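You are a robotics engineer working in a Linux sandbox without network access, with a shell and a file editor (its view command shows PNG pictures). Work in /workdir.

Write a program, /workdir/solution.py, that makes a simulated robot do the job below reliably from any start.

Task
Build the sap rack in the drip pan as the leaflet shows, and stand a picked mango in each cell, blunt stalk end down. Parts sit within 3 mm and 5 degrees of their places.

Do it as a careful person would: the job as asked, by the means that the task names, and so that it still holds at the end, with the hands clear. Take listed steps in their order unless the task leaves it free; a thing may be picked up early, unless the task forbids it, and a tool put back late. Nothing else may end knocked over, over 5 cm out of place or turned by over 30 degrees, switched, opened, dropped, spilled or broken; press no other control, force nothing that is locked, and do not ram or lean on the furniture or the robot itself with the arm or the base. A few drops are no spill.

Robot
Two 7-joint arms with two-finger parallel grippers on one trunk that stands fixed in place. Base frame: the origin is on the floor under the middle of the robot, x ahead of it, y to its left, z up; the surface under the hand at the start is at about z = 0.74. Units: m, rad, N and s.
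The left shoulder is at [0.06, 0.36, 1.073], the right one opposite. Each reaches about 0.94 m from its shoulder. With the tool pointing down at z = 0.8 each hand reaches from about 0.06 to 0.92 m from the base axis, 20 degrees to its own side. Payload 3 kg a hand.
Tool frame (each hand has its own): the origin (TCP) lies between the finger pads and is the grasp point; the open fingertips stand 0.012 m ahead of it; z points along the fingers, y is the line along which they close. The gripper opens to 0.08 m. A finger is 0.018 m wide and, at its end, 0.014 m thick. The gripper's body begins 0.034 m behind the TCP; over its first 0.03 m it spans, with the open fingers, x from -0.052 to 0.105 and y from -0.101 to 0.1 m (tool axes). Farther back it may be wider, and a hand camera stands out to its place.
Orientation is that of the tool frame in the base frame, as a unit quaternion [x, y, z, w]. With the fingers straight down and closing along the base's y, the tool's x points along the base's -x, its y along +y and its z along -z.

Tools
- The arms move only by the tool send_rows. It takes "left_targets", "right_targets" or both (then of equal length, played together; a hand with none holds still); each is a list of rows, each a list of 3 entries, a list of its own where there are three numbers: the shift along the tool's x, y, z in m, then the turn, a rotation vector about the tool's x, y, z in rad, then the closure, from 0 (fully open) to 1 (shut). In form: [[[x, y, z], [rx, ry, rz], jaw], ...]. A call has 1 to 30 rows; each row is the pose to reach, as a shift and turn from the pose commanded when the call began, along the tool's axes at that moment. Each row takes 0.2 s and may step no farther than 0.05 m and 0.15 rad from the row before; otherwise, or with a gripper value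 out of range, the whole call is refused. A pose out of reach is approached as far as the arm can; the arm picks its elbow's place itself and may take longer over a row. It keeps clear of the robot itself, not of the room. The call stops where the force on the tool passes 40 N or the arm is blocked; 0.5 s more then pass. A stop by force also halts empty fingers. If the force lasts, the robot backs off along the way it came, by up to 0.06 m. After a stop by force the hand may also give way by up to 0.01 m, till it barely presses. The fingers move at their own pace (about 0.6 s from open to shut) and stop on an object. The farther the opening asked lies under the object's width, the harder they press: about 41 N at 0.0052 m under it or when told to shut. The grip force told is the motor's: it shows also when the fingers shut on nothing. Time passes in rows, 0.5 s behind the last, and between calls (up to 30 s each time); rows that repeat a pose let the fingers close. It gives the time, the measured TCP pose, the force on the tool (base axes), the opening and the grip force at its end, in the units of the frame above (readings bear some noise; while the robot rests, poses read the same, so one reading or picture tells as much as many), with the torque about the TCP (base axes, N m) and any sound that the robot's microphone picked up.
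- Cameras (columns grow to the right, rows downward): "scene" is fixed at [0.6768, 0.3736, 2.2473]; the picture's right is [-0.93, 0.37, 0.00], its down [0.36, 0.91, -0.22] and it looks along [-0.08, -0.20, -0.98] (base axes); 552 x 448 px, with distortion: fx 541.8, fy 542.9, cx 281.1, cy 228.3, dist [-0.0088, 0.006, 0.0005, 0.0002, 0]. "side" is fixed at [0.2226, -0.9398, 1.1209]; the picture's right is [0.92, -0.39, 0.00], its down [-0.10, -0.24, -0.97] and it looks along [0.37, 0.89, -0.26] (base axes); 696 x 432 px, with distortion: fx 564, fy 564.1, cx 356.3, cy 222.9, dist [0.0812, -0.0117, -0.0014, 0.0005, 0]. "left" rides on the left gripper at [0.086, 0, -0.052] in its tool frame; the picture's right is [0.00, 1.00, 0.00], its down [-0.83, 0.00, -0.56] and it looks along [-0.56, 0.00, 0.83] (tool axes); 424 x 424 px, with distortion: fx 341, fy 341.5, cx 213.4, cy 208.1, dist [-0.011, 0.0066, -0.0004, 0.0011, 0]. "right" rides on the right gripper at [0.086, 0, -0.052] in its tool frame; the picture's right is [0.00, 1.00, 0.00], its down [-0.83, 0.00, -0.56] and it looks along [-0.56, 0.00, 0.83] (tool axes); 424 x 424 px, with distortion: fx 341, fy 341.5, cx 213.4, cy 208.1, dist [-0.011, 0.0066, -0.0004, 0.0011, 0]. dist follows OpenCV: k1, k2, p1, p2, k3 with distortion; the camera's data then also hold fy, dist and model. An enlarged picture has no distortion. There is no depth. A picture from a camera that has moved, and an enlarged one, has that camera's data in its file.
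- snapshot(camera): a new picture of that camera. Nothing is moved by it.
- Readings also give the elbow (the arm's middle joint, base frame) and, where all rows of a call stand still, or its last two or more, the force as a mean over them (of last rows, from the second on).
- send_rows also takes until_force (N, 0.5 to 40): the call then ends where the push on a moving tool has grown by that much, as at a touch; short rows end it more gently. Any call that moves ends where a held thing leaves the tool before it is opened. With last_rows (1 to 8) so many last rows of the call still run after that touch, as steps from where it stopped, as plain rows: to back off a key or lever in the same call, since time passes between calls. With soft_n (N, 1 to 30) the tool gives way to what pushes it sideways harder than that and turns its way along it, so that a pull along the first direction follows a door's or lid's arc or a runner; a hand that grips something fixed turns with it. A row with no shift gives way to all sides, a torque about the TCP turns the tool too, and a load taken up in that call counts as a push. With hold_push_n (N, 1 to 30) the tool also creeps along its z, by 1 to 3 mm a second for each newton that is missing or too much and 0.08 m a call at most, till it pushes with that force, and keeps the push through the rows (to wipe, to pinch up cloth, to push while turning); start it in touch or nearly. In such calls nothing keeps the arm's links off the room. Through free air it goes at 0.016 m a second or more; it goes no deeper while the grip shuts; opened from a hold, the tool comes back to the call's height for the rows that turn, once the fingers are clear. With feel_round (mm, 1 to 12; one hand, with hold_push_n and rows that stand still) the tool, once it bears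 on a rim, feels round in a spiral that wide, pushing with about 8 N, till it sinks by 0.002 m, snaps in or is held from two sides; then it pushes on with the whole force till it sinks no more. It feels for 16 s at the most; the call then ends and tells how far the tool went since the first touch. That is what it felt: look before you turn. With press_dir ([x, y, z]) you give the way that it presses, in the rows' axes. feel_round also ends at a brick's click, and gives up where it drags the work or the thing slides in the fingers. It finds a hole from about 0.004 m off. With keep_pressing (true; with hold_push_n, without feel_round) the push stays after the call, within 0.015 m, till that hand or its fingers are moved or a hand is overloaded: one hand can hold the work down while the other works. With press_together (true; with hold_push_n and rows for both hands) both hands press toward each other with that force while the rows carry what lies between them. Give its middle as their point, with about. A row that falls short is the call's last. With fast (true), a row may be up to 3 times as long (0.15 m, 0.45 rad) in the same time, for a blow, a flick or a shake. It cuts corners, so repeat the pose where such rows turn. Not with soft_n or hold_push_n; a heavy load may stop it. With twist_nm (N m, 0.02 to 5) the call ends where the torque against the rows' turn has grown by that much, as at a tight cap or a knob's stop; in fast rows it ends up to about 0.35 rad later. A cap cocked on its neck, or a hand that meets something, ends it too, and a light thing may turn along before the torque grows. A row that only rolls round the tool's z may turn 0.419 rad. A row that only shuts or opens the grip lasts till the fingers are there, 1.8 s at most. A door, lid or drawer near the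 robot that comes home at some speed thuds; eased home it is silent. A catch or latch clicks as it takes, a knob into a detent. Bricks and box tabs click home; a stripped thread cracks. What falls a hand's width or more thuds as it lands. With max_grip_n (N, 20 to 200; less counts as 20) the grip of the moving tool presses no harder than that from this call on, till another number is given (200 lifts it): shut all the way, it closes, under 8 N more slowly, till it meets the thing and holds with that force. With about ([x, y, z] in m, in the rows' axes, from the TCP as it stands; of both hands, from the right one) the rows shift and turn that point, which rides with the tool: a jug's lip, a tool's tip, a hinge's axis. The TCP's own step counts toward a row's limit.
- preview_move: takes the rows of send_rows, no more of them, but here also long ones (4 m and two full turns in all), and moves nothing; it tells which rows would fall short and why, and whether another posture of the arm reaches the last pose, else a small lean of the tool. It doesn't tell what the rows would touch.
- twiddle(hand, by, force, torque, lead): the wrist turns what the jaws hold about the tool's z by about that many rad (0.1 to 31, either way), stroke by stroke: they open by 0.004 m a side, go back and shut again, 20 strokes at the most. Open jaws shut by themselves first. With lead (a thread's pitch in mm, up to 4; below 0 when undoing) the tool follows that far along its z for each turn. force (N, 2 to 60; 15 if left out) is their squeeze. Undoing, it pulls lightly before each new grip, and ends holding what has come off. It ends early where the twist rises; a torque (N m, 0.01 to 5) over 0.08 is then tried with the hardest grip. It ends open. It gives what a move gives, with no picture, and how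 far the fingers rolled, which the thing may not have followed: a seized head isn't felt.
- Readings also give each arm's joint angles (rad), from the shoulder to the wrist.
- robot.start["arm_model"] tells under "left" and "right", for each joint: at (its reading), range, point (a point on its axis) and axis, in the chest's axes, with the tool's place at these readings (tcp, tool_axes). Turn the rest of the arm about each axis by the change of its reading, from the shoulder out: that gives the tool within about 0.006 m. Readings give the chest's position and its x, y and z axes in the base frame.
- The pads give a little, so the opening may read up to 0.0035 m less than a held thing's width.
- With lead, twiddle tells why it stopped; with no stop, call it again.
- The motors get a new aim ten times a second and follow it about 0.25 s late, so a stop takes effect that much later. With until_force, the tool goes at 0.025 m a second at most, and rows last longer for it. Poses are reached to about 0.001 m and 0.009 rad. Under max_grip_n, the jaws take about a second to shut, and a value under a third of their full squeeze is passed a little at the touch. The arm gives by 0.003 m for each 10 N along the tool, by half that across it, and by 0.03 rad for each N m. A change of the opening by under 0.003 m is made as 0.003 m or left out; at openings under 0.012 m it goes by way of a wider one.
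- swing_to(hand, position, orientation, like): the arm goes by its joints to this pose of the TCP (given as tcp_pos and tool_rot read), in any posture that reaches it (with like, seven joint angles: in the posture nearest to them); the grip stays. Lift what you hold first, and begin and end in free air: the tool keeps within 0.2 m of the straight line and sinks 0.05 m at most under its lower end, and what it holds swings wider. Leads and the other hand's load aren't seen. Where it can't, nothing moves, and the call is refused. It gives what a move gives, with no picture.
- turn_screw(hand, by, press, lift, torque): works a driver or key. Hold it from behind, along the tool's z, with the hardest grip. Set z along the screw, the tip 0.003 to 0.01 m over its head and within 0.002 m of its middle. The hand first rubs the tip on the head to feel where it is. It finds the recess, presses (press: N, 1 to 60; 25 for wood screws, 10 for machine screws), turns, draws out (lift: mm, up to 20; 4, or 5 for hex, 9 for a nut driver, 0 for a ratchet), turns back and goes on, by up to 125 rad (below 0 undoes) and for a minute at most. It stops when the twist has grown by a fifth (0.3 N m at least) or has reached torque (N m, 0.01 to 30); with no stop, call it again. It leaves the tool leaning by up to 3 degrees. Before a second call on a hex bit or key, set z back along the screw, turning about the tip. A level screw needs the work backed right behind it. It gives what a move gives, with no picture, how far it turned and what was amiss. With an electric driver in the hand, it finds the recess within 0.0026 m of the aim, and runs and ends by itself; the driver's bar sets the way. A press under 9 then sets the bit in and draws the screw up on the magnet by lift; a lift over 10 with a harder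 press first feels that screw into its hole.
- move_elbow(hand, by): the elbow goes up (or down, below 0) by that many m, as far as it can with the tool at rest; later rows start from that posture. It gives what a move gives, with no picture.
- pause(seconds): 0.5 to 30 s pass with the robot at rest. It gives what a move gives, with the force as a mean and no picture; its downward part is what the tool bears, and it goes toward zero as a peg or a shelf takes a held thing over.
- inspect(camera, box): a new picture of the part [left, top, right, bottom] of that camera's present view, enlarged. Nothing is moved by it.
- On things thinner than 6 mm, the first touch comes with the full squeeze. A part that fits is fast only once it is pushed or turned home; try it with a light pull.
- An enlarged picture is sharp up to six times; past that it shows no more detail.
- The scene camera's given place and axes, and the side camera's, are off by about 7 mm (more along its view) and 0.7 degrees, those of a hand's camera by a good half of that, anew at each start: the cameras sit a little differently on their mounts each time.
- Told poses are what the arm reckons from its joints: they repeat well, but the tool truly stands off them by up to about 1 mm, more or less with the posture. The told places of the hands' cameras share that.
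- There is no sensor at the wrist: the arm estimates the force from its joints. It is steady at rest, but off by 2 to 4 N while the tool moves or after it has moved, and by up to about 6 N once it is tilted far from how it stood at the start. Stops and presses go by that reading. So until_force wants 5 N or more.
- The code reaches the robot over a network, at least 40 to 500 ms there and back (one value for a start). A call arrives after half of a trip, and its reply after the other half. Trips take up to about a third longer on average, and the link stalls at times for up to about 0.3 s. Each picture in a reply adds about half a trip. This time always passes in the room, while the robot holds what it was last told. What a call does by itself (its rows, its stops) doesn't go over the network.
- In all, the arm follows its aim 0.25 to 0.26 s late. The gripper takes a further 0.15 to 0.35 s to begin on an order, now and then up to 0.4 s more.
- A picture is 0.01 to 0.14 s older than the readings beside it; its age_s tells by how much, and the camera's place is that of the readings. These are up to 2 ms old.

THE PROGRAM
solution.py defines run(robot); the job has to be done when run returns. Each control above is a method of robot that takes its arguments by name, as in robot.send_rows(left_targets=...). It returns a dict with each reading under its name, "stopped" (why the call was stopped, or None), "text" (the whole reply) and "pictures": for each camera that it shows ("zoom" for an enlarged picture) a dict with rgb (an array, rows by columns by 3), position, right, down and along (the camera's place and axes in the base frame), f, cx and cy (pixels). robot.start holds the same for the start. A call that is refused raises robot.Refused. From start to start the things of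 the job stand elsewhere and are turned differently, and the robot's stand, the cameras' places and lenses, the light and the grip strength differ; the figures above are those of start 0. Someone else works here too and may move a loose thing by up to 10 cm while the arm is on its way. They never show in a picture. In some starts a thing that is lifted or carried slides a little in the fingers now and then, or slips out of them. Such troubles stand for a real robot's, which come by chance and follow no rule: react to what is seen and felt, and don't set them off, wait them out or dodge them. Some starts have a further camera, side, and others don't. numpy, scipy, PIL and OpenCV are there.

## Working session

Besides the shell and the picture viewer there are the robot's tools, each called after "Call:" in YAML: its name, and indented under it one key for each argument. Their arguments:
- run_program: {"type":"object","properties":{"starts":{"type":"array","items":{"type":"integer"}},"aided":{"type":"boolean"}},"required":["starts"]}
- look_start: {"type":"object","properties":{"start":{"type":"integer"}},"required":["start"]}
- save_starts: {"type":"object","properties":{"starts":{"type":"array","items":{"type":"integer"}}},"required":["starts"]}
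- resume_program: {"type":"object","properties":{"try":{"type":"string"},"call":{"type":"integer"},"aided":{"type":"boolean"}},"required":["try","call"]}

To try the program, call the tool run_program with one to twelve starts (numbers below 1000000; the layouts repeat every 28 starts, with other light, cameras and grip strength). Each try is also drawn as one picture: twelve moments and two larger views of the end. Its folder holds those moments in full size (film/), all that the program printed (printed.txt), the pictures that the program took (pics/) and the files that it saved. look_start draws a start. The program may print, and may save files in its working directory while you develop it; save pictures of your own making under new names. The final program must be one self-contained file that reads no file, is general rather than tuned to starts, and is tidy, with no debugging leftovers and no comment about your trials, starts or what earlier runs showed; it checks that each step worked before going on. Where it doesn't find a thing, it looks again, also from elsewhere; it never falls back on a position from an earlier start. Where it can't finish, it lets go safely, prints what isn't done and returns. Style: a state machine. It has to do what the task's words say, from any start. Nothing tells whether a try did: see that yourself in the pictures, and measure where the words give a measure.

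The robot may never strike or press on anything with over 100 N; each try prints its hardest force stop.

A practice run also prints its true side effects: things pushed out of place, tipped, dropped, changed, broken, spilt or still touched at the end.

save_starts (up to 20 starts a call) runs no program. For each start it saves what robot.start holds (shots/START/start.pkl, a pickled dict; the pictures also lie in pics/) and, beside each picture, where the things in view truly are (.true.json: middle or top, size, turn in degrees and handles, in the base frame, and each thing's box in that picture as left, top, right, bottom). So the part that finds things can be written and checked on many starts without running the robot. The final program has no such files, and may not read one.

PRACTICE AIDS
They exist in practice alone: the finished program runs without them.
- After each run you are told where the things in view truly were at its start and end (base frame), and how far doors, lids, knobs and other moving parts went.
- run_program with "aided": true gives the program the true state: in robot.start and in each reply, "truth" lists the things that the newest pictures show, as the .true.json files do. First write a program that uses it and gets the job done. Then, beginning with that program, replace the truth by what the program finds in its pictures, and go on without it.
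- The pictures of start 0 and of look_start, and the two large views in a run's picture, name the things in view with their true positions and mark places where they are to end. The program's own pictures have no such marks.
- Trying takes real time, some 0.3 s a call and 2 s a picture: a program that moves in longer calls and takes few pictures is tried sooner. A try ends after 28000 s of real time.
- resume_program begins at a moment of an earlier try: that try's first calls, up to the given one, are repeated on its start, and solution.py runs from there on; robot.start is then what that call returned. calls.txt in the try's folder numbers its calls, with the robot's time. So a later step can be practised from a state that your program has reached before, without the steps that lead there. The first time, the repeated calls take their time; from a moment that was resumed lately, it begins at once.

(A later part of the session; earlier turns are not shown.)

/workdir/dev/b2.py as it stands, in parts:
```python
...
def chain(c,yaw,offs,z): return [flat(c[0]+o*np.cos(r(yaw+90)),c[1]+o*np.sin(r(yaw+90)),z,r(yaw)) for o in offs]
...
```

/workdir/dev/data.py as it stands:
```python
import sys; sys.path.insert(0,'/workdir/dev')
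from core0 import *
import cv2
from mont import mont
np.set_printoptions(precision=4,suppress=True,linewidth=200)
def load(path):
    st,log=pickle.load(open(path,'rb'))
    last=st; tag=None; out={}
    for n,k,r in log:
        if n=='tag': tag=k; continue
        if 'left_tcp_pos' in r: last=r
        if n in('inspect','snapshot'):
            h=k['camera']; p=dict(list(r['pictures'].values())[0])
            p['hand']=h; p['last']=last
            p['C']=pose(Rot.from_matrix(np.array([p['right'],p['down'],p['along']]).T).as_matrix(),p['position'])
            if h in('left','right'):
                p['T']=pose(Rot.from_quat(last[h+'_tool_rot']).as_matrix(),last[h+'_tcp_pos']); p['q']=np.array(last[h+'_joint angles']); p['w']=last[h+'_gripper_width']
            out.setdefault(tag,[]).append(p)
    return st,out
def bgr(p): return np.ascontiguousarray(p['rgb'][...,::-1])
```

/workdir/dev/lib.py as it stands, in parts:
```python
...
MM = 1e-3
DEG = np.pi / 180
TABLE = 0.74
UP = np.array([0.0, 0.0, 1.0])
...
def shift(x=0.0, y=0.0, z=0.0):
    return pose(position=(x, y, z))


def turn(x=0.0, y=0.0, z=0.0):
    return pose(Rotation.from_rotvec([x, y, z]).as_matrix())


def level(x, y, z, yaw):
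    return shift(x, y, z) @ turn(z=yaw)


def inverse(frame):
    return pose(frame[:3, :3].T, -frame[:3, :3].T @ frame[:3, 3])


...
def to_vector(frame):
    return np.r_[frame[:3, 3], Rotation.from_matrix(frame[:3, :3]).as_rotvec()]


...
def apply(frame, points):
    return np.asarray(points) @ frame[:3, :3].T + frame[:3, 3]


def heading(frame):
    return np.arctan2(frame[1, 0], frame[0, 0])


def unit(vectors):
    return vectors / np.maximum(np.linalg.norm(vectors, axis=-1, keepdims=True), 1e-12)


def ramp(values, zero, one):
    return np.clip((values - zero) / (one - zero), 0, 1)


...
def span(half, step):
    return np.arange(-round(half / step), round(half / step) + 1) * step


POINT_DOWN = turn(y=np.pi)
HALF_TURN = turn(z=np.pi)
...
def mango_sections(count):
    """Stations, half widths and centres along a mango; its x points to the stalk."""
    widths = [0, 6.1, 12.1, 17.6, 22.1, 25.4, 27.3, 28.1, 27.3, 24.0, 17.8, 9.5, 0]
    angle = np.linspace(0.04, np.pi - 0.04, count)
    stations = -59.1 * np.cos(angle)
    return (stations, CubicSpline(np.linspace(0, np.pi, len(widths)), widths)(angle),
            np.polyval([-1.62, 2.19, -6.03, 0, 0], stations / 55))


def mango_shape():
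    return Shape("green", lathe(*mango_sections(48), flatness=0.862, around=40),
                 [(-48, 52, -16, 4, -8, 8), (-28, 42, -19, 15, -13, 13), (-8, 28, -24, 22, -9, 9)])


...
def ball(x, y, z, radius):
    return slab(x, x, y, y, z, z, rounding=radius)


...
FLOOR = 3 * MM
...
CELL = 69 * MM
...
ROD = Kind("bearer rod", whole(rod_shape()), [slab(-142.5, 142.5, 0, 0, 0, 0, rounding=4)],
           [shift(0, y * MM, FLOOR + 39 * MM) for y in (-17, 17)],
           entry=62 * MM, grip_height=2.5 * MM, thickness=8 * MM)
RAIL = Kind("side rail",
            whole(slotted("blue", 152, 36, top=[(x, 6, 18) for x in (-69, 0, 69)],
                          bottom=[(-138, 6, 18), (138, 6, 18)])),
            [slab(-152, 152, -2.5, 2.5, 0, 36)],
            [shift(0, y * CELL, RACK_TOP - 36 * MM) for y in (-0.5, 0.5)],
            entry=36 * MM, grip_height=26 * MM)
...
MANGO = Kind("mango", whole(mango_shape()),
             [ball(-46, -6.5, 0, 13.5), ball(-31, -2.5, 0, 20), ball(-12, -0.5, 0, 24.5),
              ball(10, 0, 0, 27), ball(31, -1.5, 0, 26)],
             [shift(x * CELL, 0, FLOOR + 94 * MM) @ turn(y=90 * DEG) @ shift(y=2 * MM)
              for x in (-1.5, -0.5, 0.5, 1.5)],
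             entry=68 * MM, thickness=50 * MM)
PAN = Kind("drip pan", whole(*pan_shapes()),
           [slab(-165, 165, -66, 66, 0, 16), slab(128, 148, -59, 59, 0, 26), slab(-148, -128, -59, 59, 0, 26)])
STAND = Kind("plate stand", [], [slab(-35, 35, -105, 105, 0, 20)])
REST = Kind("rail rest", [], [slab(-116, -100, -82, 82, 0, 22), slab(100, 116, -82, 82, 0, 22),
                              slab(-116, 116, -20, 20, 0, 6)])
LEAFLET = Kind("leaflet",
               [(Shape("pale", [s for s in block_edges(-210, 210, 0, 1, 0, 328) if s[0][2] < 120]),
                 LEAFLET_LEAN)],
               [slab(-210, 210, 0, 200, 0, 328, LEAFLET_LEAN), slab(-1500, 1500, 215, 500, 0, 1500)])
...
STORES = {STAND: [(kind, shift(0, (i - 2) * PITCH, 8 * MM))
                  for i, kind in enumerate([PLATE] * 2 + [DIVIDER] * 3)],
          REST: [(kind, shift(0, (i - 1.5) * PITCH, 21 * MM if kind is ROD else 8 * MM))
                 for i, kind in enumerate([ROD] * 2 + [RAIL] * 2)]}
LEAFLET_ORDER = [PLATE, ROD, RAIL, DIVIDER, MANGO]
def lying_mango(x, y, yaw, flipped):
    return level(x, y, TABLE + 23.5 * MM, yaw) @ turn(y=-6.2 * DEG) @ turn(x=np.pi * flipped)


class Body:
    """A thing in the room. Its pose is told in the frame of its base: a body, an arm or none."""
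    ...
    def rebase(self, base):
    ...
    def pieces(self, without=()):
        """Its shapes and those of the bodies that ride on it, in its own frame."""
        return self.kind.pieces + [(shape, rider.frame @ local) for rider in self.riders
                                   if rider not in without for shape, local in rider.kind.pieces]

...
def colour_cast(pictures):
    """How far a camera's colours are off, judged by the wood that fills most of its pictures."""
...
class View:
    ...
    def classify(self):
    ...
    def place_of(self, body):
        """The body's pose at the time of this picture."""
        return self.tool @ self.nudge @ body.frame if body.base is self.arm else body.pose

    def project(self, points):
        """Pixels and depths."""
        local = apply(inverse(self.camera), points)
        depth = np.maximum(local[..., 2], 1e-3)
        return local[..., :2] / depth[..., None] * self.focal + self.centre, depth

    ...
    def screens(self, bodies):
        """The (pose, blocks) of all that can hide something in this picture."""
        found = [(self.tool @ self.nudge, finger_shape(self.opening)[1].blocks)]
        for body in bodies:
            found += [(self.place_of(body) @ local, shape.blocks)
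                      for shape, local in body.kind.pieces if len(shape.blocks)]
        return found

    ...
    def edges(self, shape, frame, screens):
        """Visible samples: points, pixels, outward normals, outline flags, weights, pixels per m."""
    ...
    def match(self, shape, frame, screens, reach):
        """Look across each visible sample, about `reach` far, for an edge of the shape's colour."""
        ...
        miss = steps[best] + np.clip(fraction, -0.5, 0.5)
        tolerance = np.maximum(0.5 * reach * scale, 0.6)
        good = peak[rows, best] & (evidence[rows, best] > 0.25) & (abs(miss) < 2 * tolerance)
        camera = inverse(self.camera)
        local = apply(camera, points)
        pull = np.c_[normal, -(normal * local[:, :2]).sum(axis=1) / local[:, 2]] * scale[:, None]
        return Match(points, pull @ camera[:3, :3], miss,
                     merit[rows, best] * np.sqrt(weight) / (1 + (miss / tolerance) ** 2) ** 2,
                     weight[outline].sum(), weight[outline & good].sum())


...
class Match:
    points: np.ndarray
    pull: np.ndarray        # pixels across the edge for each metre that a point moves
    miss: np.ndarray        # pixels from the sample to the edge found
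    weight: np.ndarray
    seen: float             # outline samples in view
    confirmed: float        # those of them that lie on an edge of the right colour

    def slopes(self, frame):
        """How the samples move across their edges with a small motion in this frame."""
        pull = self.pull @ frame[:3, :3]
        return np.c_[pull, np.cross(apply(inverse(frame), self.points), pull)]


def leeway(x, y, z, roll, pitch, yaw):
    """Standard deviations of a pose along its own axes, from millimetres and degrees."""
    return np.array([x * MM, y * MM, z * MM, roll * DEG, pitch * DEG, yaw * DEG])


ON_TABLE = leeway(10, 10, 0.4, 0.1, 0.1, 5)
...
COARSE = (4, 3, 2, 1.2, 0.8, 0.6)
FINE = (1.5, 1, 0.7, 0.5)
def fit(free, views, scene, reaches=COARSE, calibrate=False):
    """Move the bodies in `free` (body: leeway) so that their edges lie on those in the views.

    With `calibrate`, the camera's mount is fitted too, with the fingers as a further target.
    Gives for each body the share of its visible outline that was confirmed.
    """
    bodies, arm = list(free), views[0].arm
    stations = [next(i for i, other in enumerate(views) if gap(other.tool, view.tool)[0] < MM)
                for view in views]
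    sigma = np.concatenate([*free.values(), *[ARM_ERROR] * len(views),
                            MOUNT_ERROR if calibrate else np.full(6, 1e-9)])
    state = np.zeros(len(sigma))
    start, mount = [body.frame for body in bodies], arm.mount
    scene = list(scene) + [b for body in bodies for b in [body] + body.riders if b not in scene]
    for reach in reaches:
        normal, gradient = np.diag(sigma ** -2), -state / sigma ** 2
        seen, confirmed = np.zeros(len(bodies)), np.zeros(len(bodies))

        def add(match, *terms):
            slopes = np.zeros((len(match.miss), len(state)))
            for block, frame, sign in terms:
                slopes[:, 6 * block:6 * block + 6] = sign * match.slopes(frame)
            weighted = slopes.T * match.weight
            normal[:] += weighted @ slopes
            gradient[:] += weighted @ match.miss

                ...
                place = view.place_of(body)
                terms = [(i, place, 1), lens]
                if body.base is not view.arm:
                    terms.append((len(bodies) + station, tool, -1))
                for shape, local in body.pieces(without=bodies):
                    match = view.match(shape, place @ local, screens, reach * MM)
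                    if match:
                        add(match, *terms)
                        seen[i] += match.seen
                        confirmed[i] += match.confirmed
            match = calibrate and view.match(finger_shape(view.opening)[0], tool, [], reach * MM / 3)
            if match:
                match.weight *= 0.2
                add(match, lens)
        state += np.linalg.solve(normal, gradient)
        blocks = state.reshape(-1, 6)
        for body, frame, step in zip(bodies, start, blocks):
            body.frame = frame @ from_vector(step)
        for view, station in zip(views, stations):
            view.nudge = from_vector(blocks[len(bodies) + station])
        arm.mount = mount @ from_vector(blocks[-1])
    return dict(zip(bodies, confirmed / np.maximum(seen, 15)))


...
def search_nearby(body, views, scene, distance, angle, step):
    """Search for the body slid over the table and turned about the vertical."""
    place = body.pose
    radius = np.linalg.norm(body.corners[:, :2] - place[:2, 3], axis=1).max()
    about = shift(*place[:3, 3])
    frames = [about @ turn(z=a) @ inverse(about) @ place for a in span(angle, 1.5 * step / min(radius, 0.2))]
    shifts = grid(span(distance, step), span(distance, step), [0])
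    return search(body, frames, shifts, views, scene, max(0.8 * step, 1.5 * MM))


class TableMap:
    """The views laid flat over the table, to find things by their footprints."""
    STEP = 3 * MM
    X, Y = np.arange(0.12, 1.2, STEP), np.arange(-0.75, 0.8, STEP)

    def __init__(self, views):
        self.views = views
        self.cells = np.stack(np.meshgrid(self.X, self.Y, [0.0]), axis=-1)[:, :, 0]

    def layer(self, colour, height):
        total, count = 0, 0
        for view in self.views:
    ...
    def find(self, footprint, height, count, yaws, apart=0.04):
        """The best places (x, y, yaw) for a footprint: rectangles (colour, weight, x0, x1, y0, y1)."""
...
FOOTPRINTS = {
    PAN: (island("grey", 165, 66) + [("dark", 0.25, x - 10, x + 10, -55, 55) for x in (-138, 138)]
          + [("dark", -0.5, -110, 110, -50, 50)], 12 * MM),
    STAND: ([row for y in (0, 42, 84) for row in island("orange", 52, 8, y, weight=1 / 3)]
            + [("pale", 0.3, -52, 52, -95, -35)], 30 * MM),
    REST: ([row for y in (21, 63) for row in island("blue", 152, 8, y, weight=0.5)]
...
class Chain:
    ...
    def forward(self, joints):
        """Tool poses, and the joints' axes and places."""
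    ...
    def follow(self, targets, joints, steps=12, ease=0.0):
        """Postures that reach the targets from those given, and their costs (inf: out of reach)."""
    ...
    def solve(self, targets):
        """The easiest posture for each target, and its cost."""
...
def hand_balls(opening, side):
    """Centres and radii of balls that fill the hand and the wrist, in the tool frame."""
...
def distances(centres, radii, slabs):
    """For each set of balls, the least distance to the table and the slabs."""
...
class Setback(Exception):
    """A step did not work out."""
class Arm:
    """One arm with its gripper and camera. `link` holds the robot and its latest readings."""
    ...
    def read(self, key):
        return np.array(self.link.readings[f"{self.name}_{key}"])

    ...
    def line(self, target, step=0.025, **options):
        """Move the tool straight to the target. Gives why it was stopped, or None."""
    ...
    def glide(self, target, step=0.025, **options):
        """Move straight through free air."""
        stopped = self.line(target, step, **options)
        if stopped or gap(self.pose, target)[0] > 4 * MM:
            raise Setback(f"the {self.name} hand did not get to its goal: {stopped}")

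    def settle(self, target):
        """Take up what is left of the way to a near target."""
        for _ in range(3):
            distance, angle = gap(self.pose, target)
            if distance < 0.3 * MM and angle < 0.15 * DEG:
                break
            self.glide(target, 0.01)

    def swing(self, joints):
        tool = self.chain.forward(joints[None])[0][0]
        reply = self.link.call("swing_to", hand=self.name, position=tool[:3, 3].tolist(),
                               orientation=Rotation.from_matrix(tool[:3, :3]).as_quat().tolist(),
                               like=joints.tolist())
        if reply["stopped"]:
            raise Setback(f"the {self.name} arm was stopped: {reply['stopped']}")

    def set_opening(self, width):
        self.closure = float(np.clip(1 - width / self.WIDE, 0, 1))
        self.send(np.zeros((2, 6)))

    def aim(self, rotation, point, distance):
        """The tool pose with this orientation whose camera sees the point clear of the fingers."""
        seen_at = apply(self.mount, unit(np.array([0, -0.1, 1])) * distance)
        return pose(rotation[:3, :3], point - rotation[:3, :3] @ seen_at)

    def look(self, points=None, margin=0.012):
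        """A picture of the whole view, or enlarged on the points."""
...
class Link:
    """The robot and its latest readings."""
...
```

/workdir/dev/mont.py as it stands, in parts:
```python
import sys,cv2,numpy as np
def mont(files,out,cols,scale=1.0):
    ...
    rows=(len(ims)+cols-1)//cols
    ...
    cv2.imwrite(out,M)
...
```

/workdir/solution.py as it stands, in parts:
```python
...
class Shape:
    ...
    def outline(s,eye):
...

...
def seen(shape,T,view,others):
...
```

View /workdir/dev/m.png

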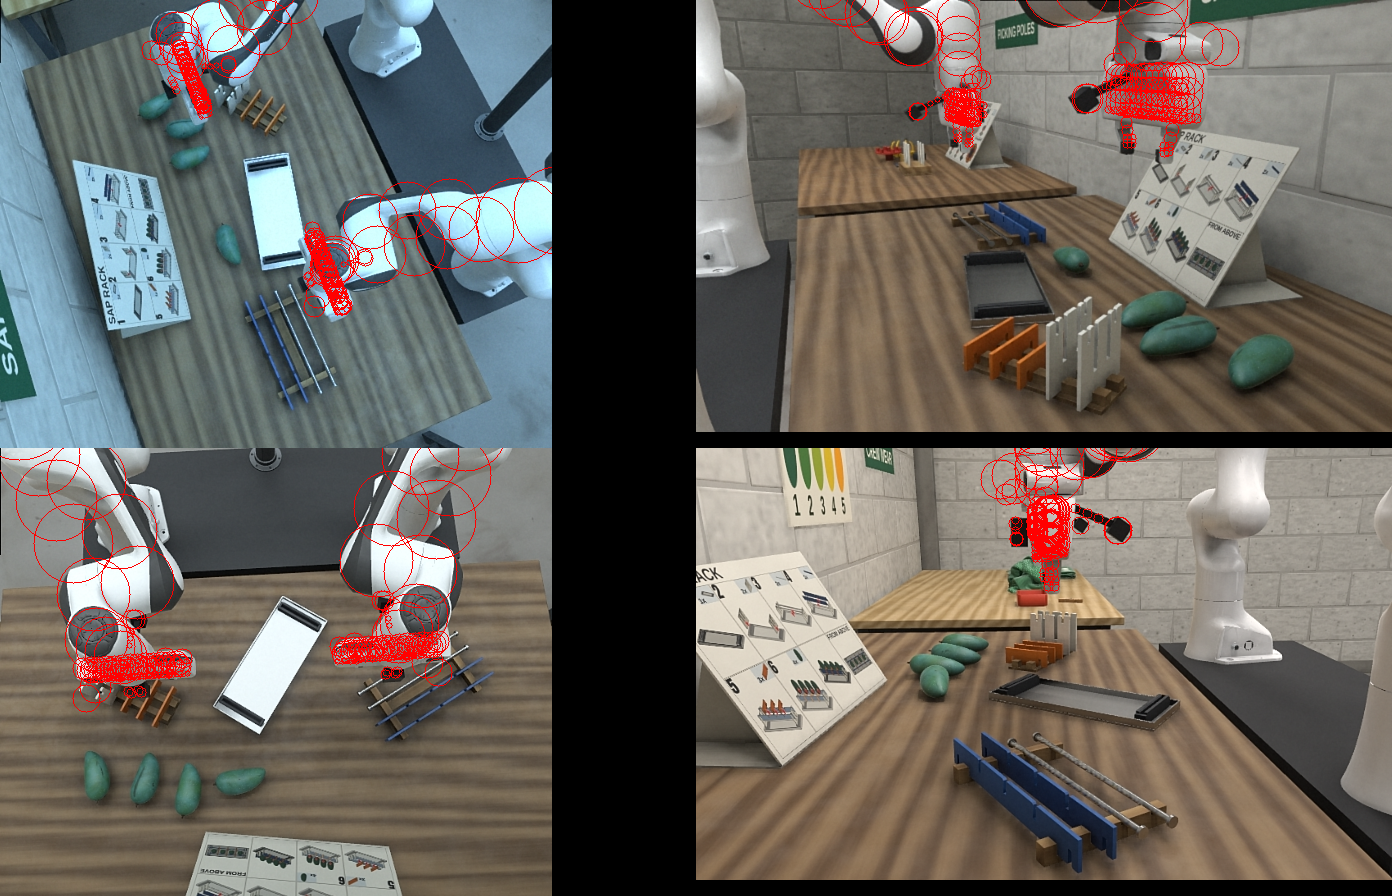

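```bash
cd /workdir && python3 - <<'E'
p='src/b_shapes.py'; s=open(p).read()
s=s.replace("np.polyval([-1.62, 2.19, -6.03, 0, 0], stations / 55))","np.polyval([-1.62, 2.19, -6.03, 0, 1.5], stations / 55))")
s=s.replace("[(-48, 52, -16, 4, -8, 8), (-28, 42, -19, 15, -13, 13), (-8, 28, -24, 22, -9, 9)]","[(-48, 52, -14, 6, -8, 8), (-28, 42, -17, 17, -13, 13), (-8, 28, -22, 24, -9, 9)]")
s=s.replace("""[ball(-46, -6.5, 0, 13.5), ball(-31, -2.5, 0, 20), ball(-12, -0.5, 0, 24.5),
              ball(10, 0, 0, 27), ball(31, -1.5, 0, 26)],""","""[ball(-46, -5, 0, 13.5), ball(-31, -1, 0, 20), ball(-12, 1, 0, 24.5),
              ball(10, 1.5, 0, 27), ball(31, 0, 0, 26)],""")
s=s.replace("""[shift(x * CELL, 0, FLOOR + 94 * MM) @ turn(y=90 * DEG) @ shift(y=2 * MM)
              for x in (-1.5, -0.5, 0.5, 1.5)],""","""[shift(x * CELL, 0, FLOOR + 94 * MM) @ turn(y=90 * DEG) for x in (-1.5, -0.5, 0.5, 1.5)],""")
s=s.replace('''def inverse(frame):''','''XX''')
open(p,'w').write(s)
p='src/a_head.py'; s=open(p).read()
s=s.replace('''def inverse(frame):''','''def spun(frame, angle):
    """The pose turned about the vertical through its origin."""
    return pose((turn(z=angle) @ frame)[:3, :3], frame[:3, 3])


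def inverse(frame):''')
open(p,'w').write(s)
p='src/c_vision.py'; s=open(p).read()
s=s.replace('''    about = shift(*place[:3, 3])
    frames = [about @ turn(z=a) @ inverse(about) @ place for a in span(angle, 1.5 * step / min(radius, 0.2))]''','''    frames = [spun(place, a) for a in span(angle, 1.5 * step / min(radius, 0.2))]''')
s=s.replace('''                     weight[outline].sum(), weight[outline & good].sum())''','''                     weight * outline, good)''')
s=s.replace('''    seen: float             # outline samples in view
    confirmed: float        # those of them that lie on an edge of the right colour
''','''    outline: np.ndarray     # how much of the outline each sample stands for
    confirmed: np.ndarray   # whether it lies on an edge of the right colour
''')
s=s.replace('''        seen, confirmed = np.zeros(len(bodies)), np.zeros(len(bodies))
''','''        seen, confirmed = np.zeros((2, len(bodies), 3))
''')
s=s.replace('''                        seen[i] += match.seen
                        confirmed[i] += match.confirmed
''','''                        telling = match.outline[:, None] * unit(match.pull @ place[:3, :3]) ** 2
                        seen[i] += telling.sum(axis=0)
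                        confirmed[i] += telling[match.confirmed].sum(axis=0)
''')
s=s.replace('''    return dict(zip(bodies, confirmed / np.maximum(seen, 15)))''','''    overall = confirmed.sum(axis=1) / np.maximum(seen.sum(axis=1), 15)
    return dict(zip(bodies, np.minimum(overall, ((confirmed + 1) / (seen + 1)).min(axis=1))))''')
s=s.replace('''    Gives for each body the share of its visible outline that was confirmed.''','''    Gives for each body the share of its visible outline that was confirmed, along its worst axis.''')
s=s.replace("X, Y = np.arange(0.12, 1.2, STEP), np.arange(-0.75, 0.8, STEP)","X, Y = np.arange(0.15, 1.15, STEP), np.arange(-0.7, 0.7, STEP)")
open(p,'w').write(s)
E
cat > src/e_room.py <<'E'
# ---------------------------------------------------------------- planning

HOVER = 0.13


@dataclass
class Goal:
    """Where a thing is to go: a pose on a base (None: the table), and which seat of the rack that is."""
    base: Body
    frame: np.ndarray
    seat: int = None
    cost: float = 0.0

    @property
    def pose(self):
        return self.frame if self.base is None else self.base.pose @ self.frame


@dataclass
class Plan:
    """An arm takes a thing by a grip (the tool's pose in the thing's frame) and brings it to a goal."""
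    arm: Arm
    body: Body
    grip: np.ndarray
    goal: Goal
    over_thing: np.ndarray      # the postures above the two ends
    over_goal: np.ndarray
    cost: float


def grips(kind):
    """The ways to hold a sort of thing, each with a cost."""
    if kind is MANGO:
        return [(shift(x * MM, y * MM) @ turn(z=bend * DEG) @ turn(x=roll) @ turn(y=-lean * DEG)
                 @ POINT_DOWN @ turn(z=flip), abs(x + 20) / 10)
                for x, y, bend in ((-20, 0.6, 5), (-27, -0.3, 8)) for roll in (0, np.pi)
                for lean, flip in ((55, np.pi), (45, np.pi), (35, np.pi), (25, np.pi), (20, 0), (10, 0))]
    leans = (0, -12, 12) if kind in (ROD, RAIL) else (0, -12, 12, -24, 24)
    return [(shift(z=kind.grip_height) @ turn(y=lean * DEG) @ POINT_DOWN @ turn(z=flip), abs(lean) / 8)
            for lean in leans for flip in (0, np.pi)]


def open_width(kind):
    """How far the fingers open to go round a thing."""
    return kind.thickness + 13 * MM


class Room:
    """The things on the table, and the ways of the arms among them."""

    def __init__(self):
        self.bodies = []

    def all(self, kind):
        return [body for body in self.bodies if body.kind is kind]

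    def slabs(self, without=None):
        return [(body.pose @ frame, half, rounding) for body in self.bodies
                if body is not without and not isinstance(body.base, Arm)
                for frame, half, rounding in body.kind.slabs]

    @staticmethod
    def rate(arm, tools, opening, slabs):
        """The cost of coming straight down to each tool pose (inf: no way), and the posture above it."""
        balls = hand_balls(opening, arm.side)
        centres = np.einsum("nij,kj->nki", tools[:, :3, :3], balls[:, :3]) + tools[:, None, :3, 3]
        wrists = tools[:, :3, 3] - 0.21 * tools[:, :3, 2]
        usable = np.linalg.norm(wrists - arm.chain.points[1], axis=1) < 0.83
        room = np.full(len(tools), 0.02)
        for rise in (0, 0.02, 0.05):
            room[usable] = np.minimum(room[usable], distances(centres[usable] + rise * UP, balls[:, 3], slabs))
            usable &= room > 0.5 * MM
        costs, postures = np.full(len(tools), np.inf), np.zeros((len(tools), 7))
        if usable.any():
            low, low_cost = arm.chain.solve(tools[usable])
            high, high_cost = arm.chain.follow(shift(z=HOVER) @ tools[usable], low)
            centres, radii = arm.balls(low, opening)
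            apart = distances(centres[:, len(balls):], radii[len(balls):], slabs)
            costs[usable] = (np.maximum(low_cost, high_cost) + 6 * ramp(room[usable], 8 * MM, 0) ** 2
                             + np.where(apart > 0.01, 4 * ramp(apart, 0.05, 0.01), np.inf))
            postures[usable] = high
        return costs, postures

    def plan(self, arms, body, goals):
        """The easiest way to bring the thing to one of the goals, or None."""
        slabs, opening, best = self.slabs(without=body), open_width(body.kind), None
        held = isinstance(body.base, Arm)
        ways = [(inverse(body.frame), 0.0)] if held else grips(body.kind)
        for arm in [body.base] if held else arms:
            costs, over_thing = np.zeros(1), [None]
            if not held:
                costs, over_thing = self.rate(arm, body.pose @ np.array([g for g, _ in ways]), opening, slabs)
            pairs = [(i, goal) for i in np.flatnonzero(np.isfinite(costs)) for goal in goals]
            if not pairs:
                continue
            totals, over_goal = self.rate(arm, np.array([goal.pose @ ways[i][0] for i, goal in pairs]),
                                          opening - 6 * MM, slabs)
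            totals += [costs[i] + ways[i][1] + goal.cost for i, goal in pairs]
            k = totals.argmin()
            if totals[k] < (best.cost if best else np.inf):
                i, goal = pairs[k]
                best = Plan(arm, body, ways[i][0], goal, over_thing[i], over_goal[k], totals[k])
        return best

    def travel(self, arm, posture):
        """Swing the arm to a posture, over whatever stands in the way."""
        slabs, load = self.slabs(), arm.load()

        def room(postures):
            return distances(*arm.balls(postures, arm.opening, load), slabs).min()

        ends = np.array([arm.joints, posture])
        needed = min(0.03, room(ends) - 4 * MM)
        tools = arm.chain.forward(ends)[0]
        for rise, back in ((0, 0), (0.06, 0), (0.12, 0.04), (0.2, 0.1), (0.3, 0.2)):
            way = [ends[0], *arm.chain.follow(shift(-back, 0, rise) @ tools, ends)[0], ends[1]]
            legs = [(a, b) for a, b in zip(way, way[1:]) if abs(b - a).max() > 0.005]
            if all(room(np.linspace(a, b, 40)) > needed for a, b in legs):
                for a, b in legs:
                    for stop in np.linspace(a, b, int(abs(b - a).max() / 1.5) + 2)[1:]:
                        arm.swing(stop)
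                return
        raise Setback(f"the {arm.name} arm has no clear way")

    def visit(self, arm, tools):
        """Take the arm to the easiest of the tool poses. Gives whether any could be reached."""
        postures, costs = arm.chain.solve(np.array(tools))
        room = distances(*arm.balls(postures, arm.opening, arm.load()), self.slabs())
        costs += np.where(room > 0.03, 0.2 * abs(postures - arm.joints).max(axis=1), np.inf)
        if np.isfinite(costs.min()):
            self.travel(arm, postures[costs.argmin()])
        return np.isfinite(costs.min())

    def park(self, arm):
        self.visit(arm, [shift(0.3, arm.side * 0.55, TABLE + 0.4) @ POINT_DOWN])


E
cat > src/f_job.py <<'E'
# ---------------------------------------------------------------- the job

SURE = 0.6
IN_STORE = leeway(2, 0.5, 0.3, 1.5, 0.3, 0.5)
IN_RACK = leeway(2, 2, 3, 2, 2, 2)
LYING = leeway(10, 10, 1, 10, 3, 8)
STANDING = leeway(5, 5, 5, 10, 10, 10)
IN_HAND = {MANGO: leeway(4, 1, 4, 10, 10, 5), ROD: leeway(0.01, 0.15, 2, 0.01, 2, 0.2)}
FLAT_IN_HAND = leeway(2, 0.15, 2, 0.3, 2, 0.2)
TOUCH = 8


class State(Enum):
    SURVEY = auto()
    CALIBRATE = auto()
    CHOOSE = auto()
    APPROACH = auto()
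    GRASP = auto()
    CARRY = auto()
    INSERT = auto()
    RELEASE = auto()
    CHECK = auto()
    RECOVER = auto()
    FINISH = auto()
    DONE = auto()


class Job:
    """The state machine. Each state is the method of its name and gives the next state."""
    PATIENCE = 12

    def __init__(self, robot):
        link = Link(robot)
        self.arms = [Arm(link, "right"), Arm(link, "left")]
        self.room = Room()
        self.plan = None
        self.views = []
        self.calibrated = False
        self.setbacks = 0

    def run(self):
        state = State.SURVEY
        while state is not State.DONE:
            try:
                state = getattr(self, state.name.lower())()
            except Setback as setback:
                print(f"{state.name.lower()}: {setback}")
                state = State.DONE if state is State.FINISH else State.RECOVER

    @property
    def pan(self):
        return self.room.all(PAN)[0]

    def take_turn(self, arm):
        """Get the other arm out of this one's way."""
        for other in self.arms:
            if other is not arm:
                self.room.park(other)

    # ------------------------------------------------------------ finding things

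    def survey(self):
        """Look the table over from above and find everything on it."""
        self.views = []
        for arm in self.arms[::-1]:
            self.take_turn(arm)
            views = []
            for x, y in ((0.45, 0.36), (0.72, 0.36), (0.72, 0.1), (0.45, 0.1)):
                tool = arm.aim(turn(y=12 * DEG) @ POINT_DOWN, np.array([x, arm.side * y, TABLE]), 0.56)
                if self.room.visit(arm, [tool]):
                    views.append(arm.look())
            if not self.calibrated:
                arm.cast = colour_cast([view.picture for view in views])
                for view in views:
                    view.classify()
                fit({}, views, [], calibrate=True)
            self.views += views
        table = TableMap(self.views)
        for kind in (PAN, STAND, REST, LEAFLET):
            self.find_fixture(kind, table)
        self.find_mangoes(table)
        return State.CHOOSE if self.calibrated else State.CALIBRATE

    def lock_on(self, body, freedom):
        """Fit a thing that is roughly placed to the survey's best views of it."""
        def off_centre(view):
            return np.linalg.norm(view.project(body.corners)[0] - view.centre + (0, 40), axis=1).max()

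        views = sorted(self.views, key=off_centre)[:2]
        search_nearby(body, views, self.room.bodies, 15 * MM, 6 * DEG, 3 * MM)
        return fit({body: freedom}, views, self.room.bodies)[body]

    def find_fixture(self, kind, table):
        if not self.room.all(kind):
            body = Body(kind, np.eye(4))
            body.riders = [Body(part, frame, body) for part, frame in STORES.get(kind, ())]
        else:
            body = self.room.all(kind)[0]
        yaws = np.arange(*{PAN: (0, 180), LEAFLET: (-120, -60)}.get(kind, (0, 360)), 3) * DEG
        results = []
        for x, y, yaw in table.find(*FOOTPRINTS[kind], 3, yaws, apart=0.02):
            body.frame = level(x, y, TABLE, yaw)
            results.append((self.lock_on(body, ON_TABLE), body.frame))
        share, body.frame = max(results, key=lambda result: result[0], default=(0, body.frame))
        if share < 0.3:
            raise Setback(f"the {kind.name} was not found")
        if body not in self.room.bodies:
            self.room.bodies += [body] + body.riders

    def find_mangoes(self, table):
        self.room.bodies = [body for body in self.room.bodies if body.kind is not MANGO or body.base]
        for x, y, yaw in table.find(*FOOTPRINTS[MANGO], 8, np.arange(0, 180, 10) * DEG, apart=0.045):
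            if len(self.room.all(MANGO)) == len(MANGO.seats):
                break
            body, results = Body(MANGO, np.eye(4)), []
            for end, flipped in product((0, np.pi), (False, True)):
                body.frame = lying_mango(x, y, yaw + end, flipped)
                results.append((self.lock_on(body, leeway(10, 10, 1, 3, 2, 8)), body.frame))
            share, body.frame = max(results, key=lambda result: result[0])
            if share > 0.4:
                self.room.bodies.append(body)

    def calibrate(self):
        """Find how each camera sits on its hand, from all round the parts that wait near it."""
        stores = self.room.all(STAND) + self.room.all(REST)
        for arm in self.arms:
            self.take_turn(arm)
            store = max(stores, key=lambda body: arm.side * body.pose[1, 3])
            views = []
            for roll in (-70, 0, 70):
                tools = [arm.aim(turn(z=(roll + extra) * DEG) @ turn(y=12 * DEG) @ POINT_DOWN,
                                 store.pose[:3, 3] + 0.04 * UP, 0.3) for extra in (0, -0.4 * roll)]
                if any(self.room.visit(arm, [tool]) for tool in tools):
                    views.append(arm.look())
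            search_nearby(store, views, self.room.bodies, 8 * MM, 2 * DEG, 2 * MM)
            fit({store: ON_TABLE}, views, self.room.bodies, calibrate=True)
            views += [view for view in self.views if view.arm is arm]
            shares = fit({store: ON_TABLE, self.pan: ON_TABLE}, views, self.room.bodies, calibrate=True)
            if shares[store] < SURE:
                raise Setback(f"the {arm.name} camera could not be calibrated")
        self.calibrated = True
        return State.CHOOSE

    def measure(self, arm, free, points=None):
        """Fit things to a new picture; all of them have to be where they were thought to be."""
        before = {body: body.frame for body in free}
        points = np.concatenate([body.corners for body in free]) if points is None else points
        view = arm.look(points)
        shares = fit(free, [view], self.room.bodies)
        worst = min(free, key=shares.get)
        if shares[worst] < SURE:
            for body, frame in before.items():
                body.frame = frame
            raise Setback(f"the {worst.kind.name} is not where it was")
        return view

    # ------------------------------------------------------------ planning

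    def free_seats(self, kind):
        taken = [body.seat for body in self.room.all(kind)]
        return [seat for seat in range(len(kind.seats)) if seat not in taken]

    def choose(self):
        """Plan the next step of the leaflet."""
        kind = next((kind for kind in LEAFLET_ORDER if self.free_seats(kind)), None)
        if kind is None:
            return State.FINISH
        turns = np.arange(0, 360, 15 if kind is MANGO else 180) * DEG
        goals = [Goal(self.pan, spun(kind.seats[seat], angle), seat)
                 for seat in self.free_seats(kind) for angle in turns]
        loose = [body for body in self.room.all(kind) if body.seat is None]
        loose = [body for body in loose if body.base in self.arms + [self.pan]] or loose
        plans = [plan for body in loose if (plan := self.room.plan(self.arms, body, goals))]
        if not plans:
            raise Setback(f"there is no way to bring a {kind.name} to the rack")
        self.plan = min(plans, key=lambda plan: plan.cost)
        return State.CARRY if self.plan.over_thing is None else State.APPROACH

    # ------------------------------------------------------------ taking a thing

    def approach(self):
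        """Come down over the thing, measuring it on the way."""
        arm, body = self.plan.arm, self.plan.body
        self.take_turn(arm)
        arm.set_opening(open_width(body.kind))
        self.room.travel(arm, self.plan.over_thing)
        for height in (HOVER, 0.05):
            arm.glide(shift(z=height) @ body.pose @ self.plan.grip)
            if body.base is None:
                self.measure(arm, {body: LYING})
            else:
                view = self.measure(arm, {body.base: ON_TABLE})
                fit({body: IN_STORE}, [view], self.room.bodies, FINE)
        return State.GRASP

    def grasp(self):
        arm, body = self.plan.arm, self.plan.body
        tool = body.pose @ self.plan.grip
        arm.settle(shift(z=0.04) @ tool)
        arm.glide(tool, 5 * MM, until_force=TOUCH)
        arm.set_opening(0)
        if not -0.2 < (arm.opening + 2 * MM - body.kind.thickness) / (body.kind.thickness + 0.02) < 0.2:
            raise Setback(f"the fingers missed the {body.kind.name}")
        body.rebase(arm)
        body.frame = inverse(self.plan.grip)
        arm.glide(shift(z=0.025) @ tool, 5 * MM, until_force=2 * TOUCH)
        arm.glide(shift(z=HOVER) @ tool)
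        return State.CARRY

    # ------------------------------------------------------------ placing it

    def tool_at_goal(self, height=0.0):
        return shift(z=height) @ self.plan.goal.pose @ inverse(self.plan.body.frame)

    def line_up(self, height):
        """Go to a height over the goal and measure the rack and the thing in the hand."""
        arm, body = self.plan.arm, self.plan.body
        arm.glide(self.tool_at_goal(height))
        view = arm.look()
        if fit({body: IN_HAND.get(body.kind, FLAT_IN_HAND)}, [view], self.room.bodies)[body] < SURE:
            print("unsure in hand")
        if fit({self.pan: ON_TABLE}, [view], self.room.bodies)[self.pan] < SURE:
            print("unsure rack")

    def carry(self):
        self.room.travel(self.plan.arm, self.plan.over_goal)
        self.line_up(HOVER)
        return State.INSERT

    def insert(self):
        """Lower the thing into its seat; where it lands on an edge, try again a little aside."""
        arm, body, goal = self.plan.arm, self.plan.body, self.plan.goal
        entry = body.kind.entry
        self.line_up(entry + 8 * MM)
        for aside in (0, 1, -1, 2, -2):
            step = shift(*goal.pose[:3, 0] * aside * MM * (body.kind is not MANGO))
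            arm.settle(step @ self.tool_at_goal(entry + 4 * MM))
            arm.line(step @ self.tool_at_goal(-0.7 * MM), 2.5 * MM, until_force=TOUCH)
            if body.pose[2, 3] - goal.pose[2, 3] < (6 if body.kind is MANGO else 2) * MM:
                return State.RELEASE
            arm.glide(shift(z=0.01) @ arm.pose, 5 * MM)
        raise Setback(f"the {body.kind.name} does not go into its place")

    def release(self):
        arm, body, goal = self.plan.arm, self.plan.body, self.plan.goal
        body.rebase(goal.base)
        arm.set_opening(arm.opening + 0.01)
        arm.glide(shift(z=0.04) @ arm.pose, 5 * MM, until_force=TOUCH)
        arm.glide(shift(z=HOVER - 0.04) @ arm.pose)
        return State.CHECK

    def check(self):
        """See that the thing sits in its seat."""
        arm, body, goal = self.plan.arm, self.plan.body, self.plan.goal
        view = arm.look()
        fit({body: STANDING if body.kind is MANGO else IN_RACK}, [view], self.room.bodies)
        body.seat = goal.seat
        if body.kind is not MANGO:
            body.frame = goal.frame
        return State.CHOOSE

    # ------------------------------------------------------------ trouble and the end

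    def recover(self):
        return State.FINISH

    def finish(self):
        for arm in self.arms:
            self.room.park(arm)
        return State.DONE


def run(robot):
    Job(robot).run()
E
cat > dev/debug.py <<'E'


# ================================================================ debug hooks (never in the final build)
import pickle as _pickle, time as _time, os as _os, traceback as _tb
np.set_printoptions(precision=2, suppress=True, linewidth=200)
_D = dict(n=0, log=[], txt=[], calls=0, t0=_time.time(), truth={})
def _say(*a):
    _D['txt'].append(f"[{_D['calls']}] " + ' '.join(str(x) for x in a))
def _v(T):
    v = to_vector(T); return np.r_[v[:3] / MM, v[3:] / DEG]
def _overlay(view, bodies, scene):
    im = np.ascontiguousarray(view.picture['rgb'][..., ::-1]).copy()
    scene = list(scene) + [b for body in bodies for b in [body] + body.riders if b not in scene]
    sc = view.screens(scene)
    for body in bodies:
        for shape, local in body.pieces(without=bodies):
            fr = view.place_of(body) @ local
            e = view.edges(shape, fr, sc); m = view.match(shape, fr, sc, 0.6 * MM)
            if m is None: continue
            for p, o, g in zip(e[1], e[3], m.confirmed):
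                im[int(round(p[1])), int(round(p[0]))] = ((0, 255, 0) if g else (0, 0, 255)) if o else (255, 255, 0)
    return im
_fit = fit
def fit(free, views, scene, reaches=COARSE, calibrate=False):
    before = {b: b.frame for b in free}
    r = _fit(free, views, scene, reaches, calibrate)
    _D['n'] += 1
    for b in free:
        _say(f"fit{_D['n']} {b.kind.name} share {r[b]:.2f} moved", _v(inverse(before[b]) @ b.frame), 'at', b.pose[:3, 3] / MM, f"{heading(b.pose)/DEG:.1f}")
    if calibrate: _say('mount', views[0].arm.name, _v(inverse(Arm.MOUNT) @ views[0].arm.mount))
    if free and _D.get('draw', True):
        _os.makedirs('dbg', exist_ok=True)
        cv2.imwrite(f"dbg/{_D['n']:03d}.png", _overlay(views[0], list(free), scene))
    return r
_call = Link.call
def _logged(self, control, **k):
    _D['calls'] += 1
    try:
        r = _call(self, control, **k)
    except Setback as e:
        _D['calls'] -= 1; _say('REFUSED', control, e); raise
    _D['log'].append((control, k, r))
    if r.get('stopped'): _say('stopped:', r['stopped'])
    if 'sound' in r.get('text', '').lower() or 'heard' in r.get('text', '').lower(): _say('text:', r['text'][-200:])
    if control == 'send_rows':
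        h = 'left' if 'left_targets' in k else 'right'
        if 'until_force' in k or k[h + '_targets'][-1][0] == [0, 0, 0]:
            _say(h, 'at', np.array(r[h + '_tcp_pos']) / MM, 'F', np.array(r[h + '_force']), 'w', r[h + '_gripper_width'], 'g', r[h + '_grip_force'])
    return r
Link.call = _logged
def _wrap(name):
    f = getattr(Job, name)
    def g(self):
        _say('==', name, f"cpu {_time.process_time():.0f}s real {_time.time()-_D['t0']:.0f}s")
        _D['job'] = self
        _D['draw'] = name != 'survey'
        try: r = f(self)
        except Setback as e: _say('SETBACK', e); raise
        finally: open('debug.txt', 'w').write('\n'.join(_D['txt']) + '\n')
        if name == 'choose' and self.plan and r is not State.FINISH:
            p = self.plan; _say('plan', p.arm.name, p.body.kind.name, 'seat', p.goal.seat, f'cost {p.cost:.1f}', 'grip', _v(p.grip @ POINT_DOWN), p.over_goal)
        if name in ('survey', 'calibrate'):
            for b in self.room.bodies:
                if b.base is None: _say('  ', b.kind.name, b.pose[:3, 3] / MM, f"{heading(b.pose)/DEG:.1f}", f"up {b.pose[2,2]:.1f}")
        return r
    setattr(Job, name, g)
for _s in State:
    if _s is not State.DONE: _wrap(_s.name.lower())
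def run(robot):
    try: Job(robot).run()
    except Exception: _say(_tb.format_exc()); raise
    finally:
        open('debug.txt', 'w').write('\n'.join(_D['txt']) + '\n')
        _pickle.dump((robot.start, _D['log']), open('log.pkl', 'wb'))
E
cat > build.sh <<'E'
#!/bin/bash
# ./build.sh [debug]
cd /workdir
cat src/[a-z]_*.py > dev/lib.py
if [ "$1" = debug ]; then cat src/[a-z]_*.py dev/debug.py > solution.py; else cat src/[a-z]_*.py > solution.py; fi
cat src/[a-z]_*.py dev/debug.py > dev/libd.py
python3 -c "import ast;ast.parse(open('solution.py').read())"
E
chmod +x build.sh; ./build.sh debug
cat > dev/feas.py <<'E'
# offline planning feasibility from truth
from lib import *
import pickle,json,sys,time
np.set_printoptions(precision=2,suppress=True,linewidth=200)
class R: pass
def world(s):
    r=R(); r.start=pickle.load(open(f'shots/{s}/start.pkl','rb')); job=Job(r)
    th={}
    for cam in('scene','side','left','right'):
        try:
            for t in json.load(open(f'shots/{s}/pics/000_{cam}.true.json'))['things']: th[(t['name'],tuple(t['centre']))]=t
        except FileNotFoundError: pass
    T=list(th.values()); g=lambda n:[t for t in T if t['name']==n]
    t=g('drip pan')[0]; B=job.room.bodies
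    B.append(Body(PAN,level(*t['centre'][:2],TABLE,t['yaw']*DEG)))
    for kind,n,first in((STAND,'plate stand','end plate'),(REST,'rail rest','bearer rod')):
        t=g(n)[0]; p=g(first)[0]; yaw=p['yaw']*DEG
        F=level(*t['centre'][:2],TABLE,yaw)
        if apply(inverse(F),p['centre'])[1]>0: F=F@HALF_TURN
        b=Body(kind,F); b.riders=[Body(k,f,b) for k,f in STORES[kind]]; B+= [b]+b.riders
    for t in g('picked mango'): B.append(Body(MANGO,lying_mango(*t['centre'][:2],t['yaw']*DEG,False)))
    return job,r
if __name__=='__main__':
  for s in map(int,sys.argv[1:]):
    job,r=world(s); out=[]; t0=time.time()
    far=max(b.pose[0,3] for b in job.room.bodies)
    job.room.bodies.append(Body(LEAFLET,level(max(far+0.07,0.82),0.03,TABLE,-np.pi/2)))
    while True:
        try: st=job.choose()
        except Setback as e: out.append(str(e)); break
        if st is State.FINISH: break
        p=job.plan; tool=p.goal.pose@p.grip
        out.append(f"{p.body.kind.name.split()[-1][:3]}{p.goal.seat}{p.arm.name[0]}:{p.cost:.1f}/{np.degrees(np.arccos(-tool[2,2])):.0f}")
        p.body.rebase(p.goal.base); p.body.frame=p.goal.frame; p.body.seat=p.goal.seat
    print(s,f'{time.time()-t0:.0f}s',' '.join(out),flush=True)
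E
python3 dev/feas.py 0 1 2
```

```text
0 6s pla0r:0.3/0 pla1r:0.4/0 rod1l:0.3/0 rod0l:3.3/0 rai1l:0.2/0 rai0l:0.3/0 div0r:3.7/0 div2l:4.0/0 div1l:4.2/0 man0r:1.5/80 man2r:2.0/70 man3r:6.7/80 there is no way to bring a mango to the rack
1 1s pla1r:0.3/0 pla0r:0.5/0 rod0l:0.3/0 rod1l:3.5/0 rai0l:0.4/0 rai1l:0.5/0 div2r:3.7/0 div1r:3.7/0 there is no way to bring a cell divider to the rack
2 7s pla1r:0.5/0 pla0r:0.5/0 rod1l:0.3/0 rod0l:3.4/0 rai1l:0.3/0 rai0l:0.4/0 div2l:3.8/0 div1r:3.8/0 div0r:3.9/0 man0l:1.9/65 man3r:2.6/70 man1r:4.3/65 there is no way to bring a mango to the rack
```

```bash
cd /workdir && python3 - <<'E'
import json,sys
sys.path.insert(0,'dev')
for t in json.load(open('shots/0/pics/000_scene.true.json'))['things']:
    if t['name'] in('plate stand','rail rest'): print(t)
from data import *
st,out=load('runs/005_start0/log.pkl')
print({k:len(v) for k,v in out.items()})
ims=[bgr(p) for k,v in out.items() for p in v]
print(len(ims))
mont(ims[:12],'dev/m.png',4,0.8)
E
```

```text
{'name': 'rail rest', 'centre': [0.629, 0.364, 0.751], 'size': [0.232, 0.164, 0.022], 'yaw': -88.0, 'tilt': 0, 'foot_top_z': [0.74, 0.762], 'box': [245, 292, 336, 398]}
{'name': 'plate stand', 'centre': [0.476, -0.318, 0.75], 'size': [0.21, 0.07, 0.02], 'yaw': -55.0, 'tilt': 0, 'foot_top_z': [0.74, 0.76], 'box': [216, 86, 287, 136]}
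{'right_fingers': 3, 'right_roll': 8, 'left_fingers': 3, 'left_roll': 8, 'hand': 4}
26
```

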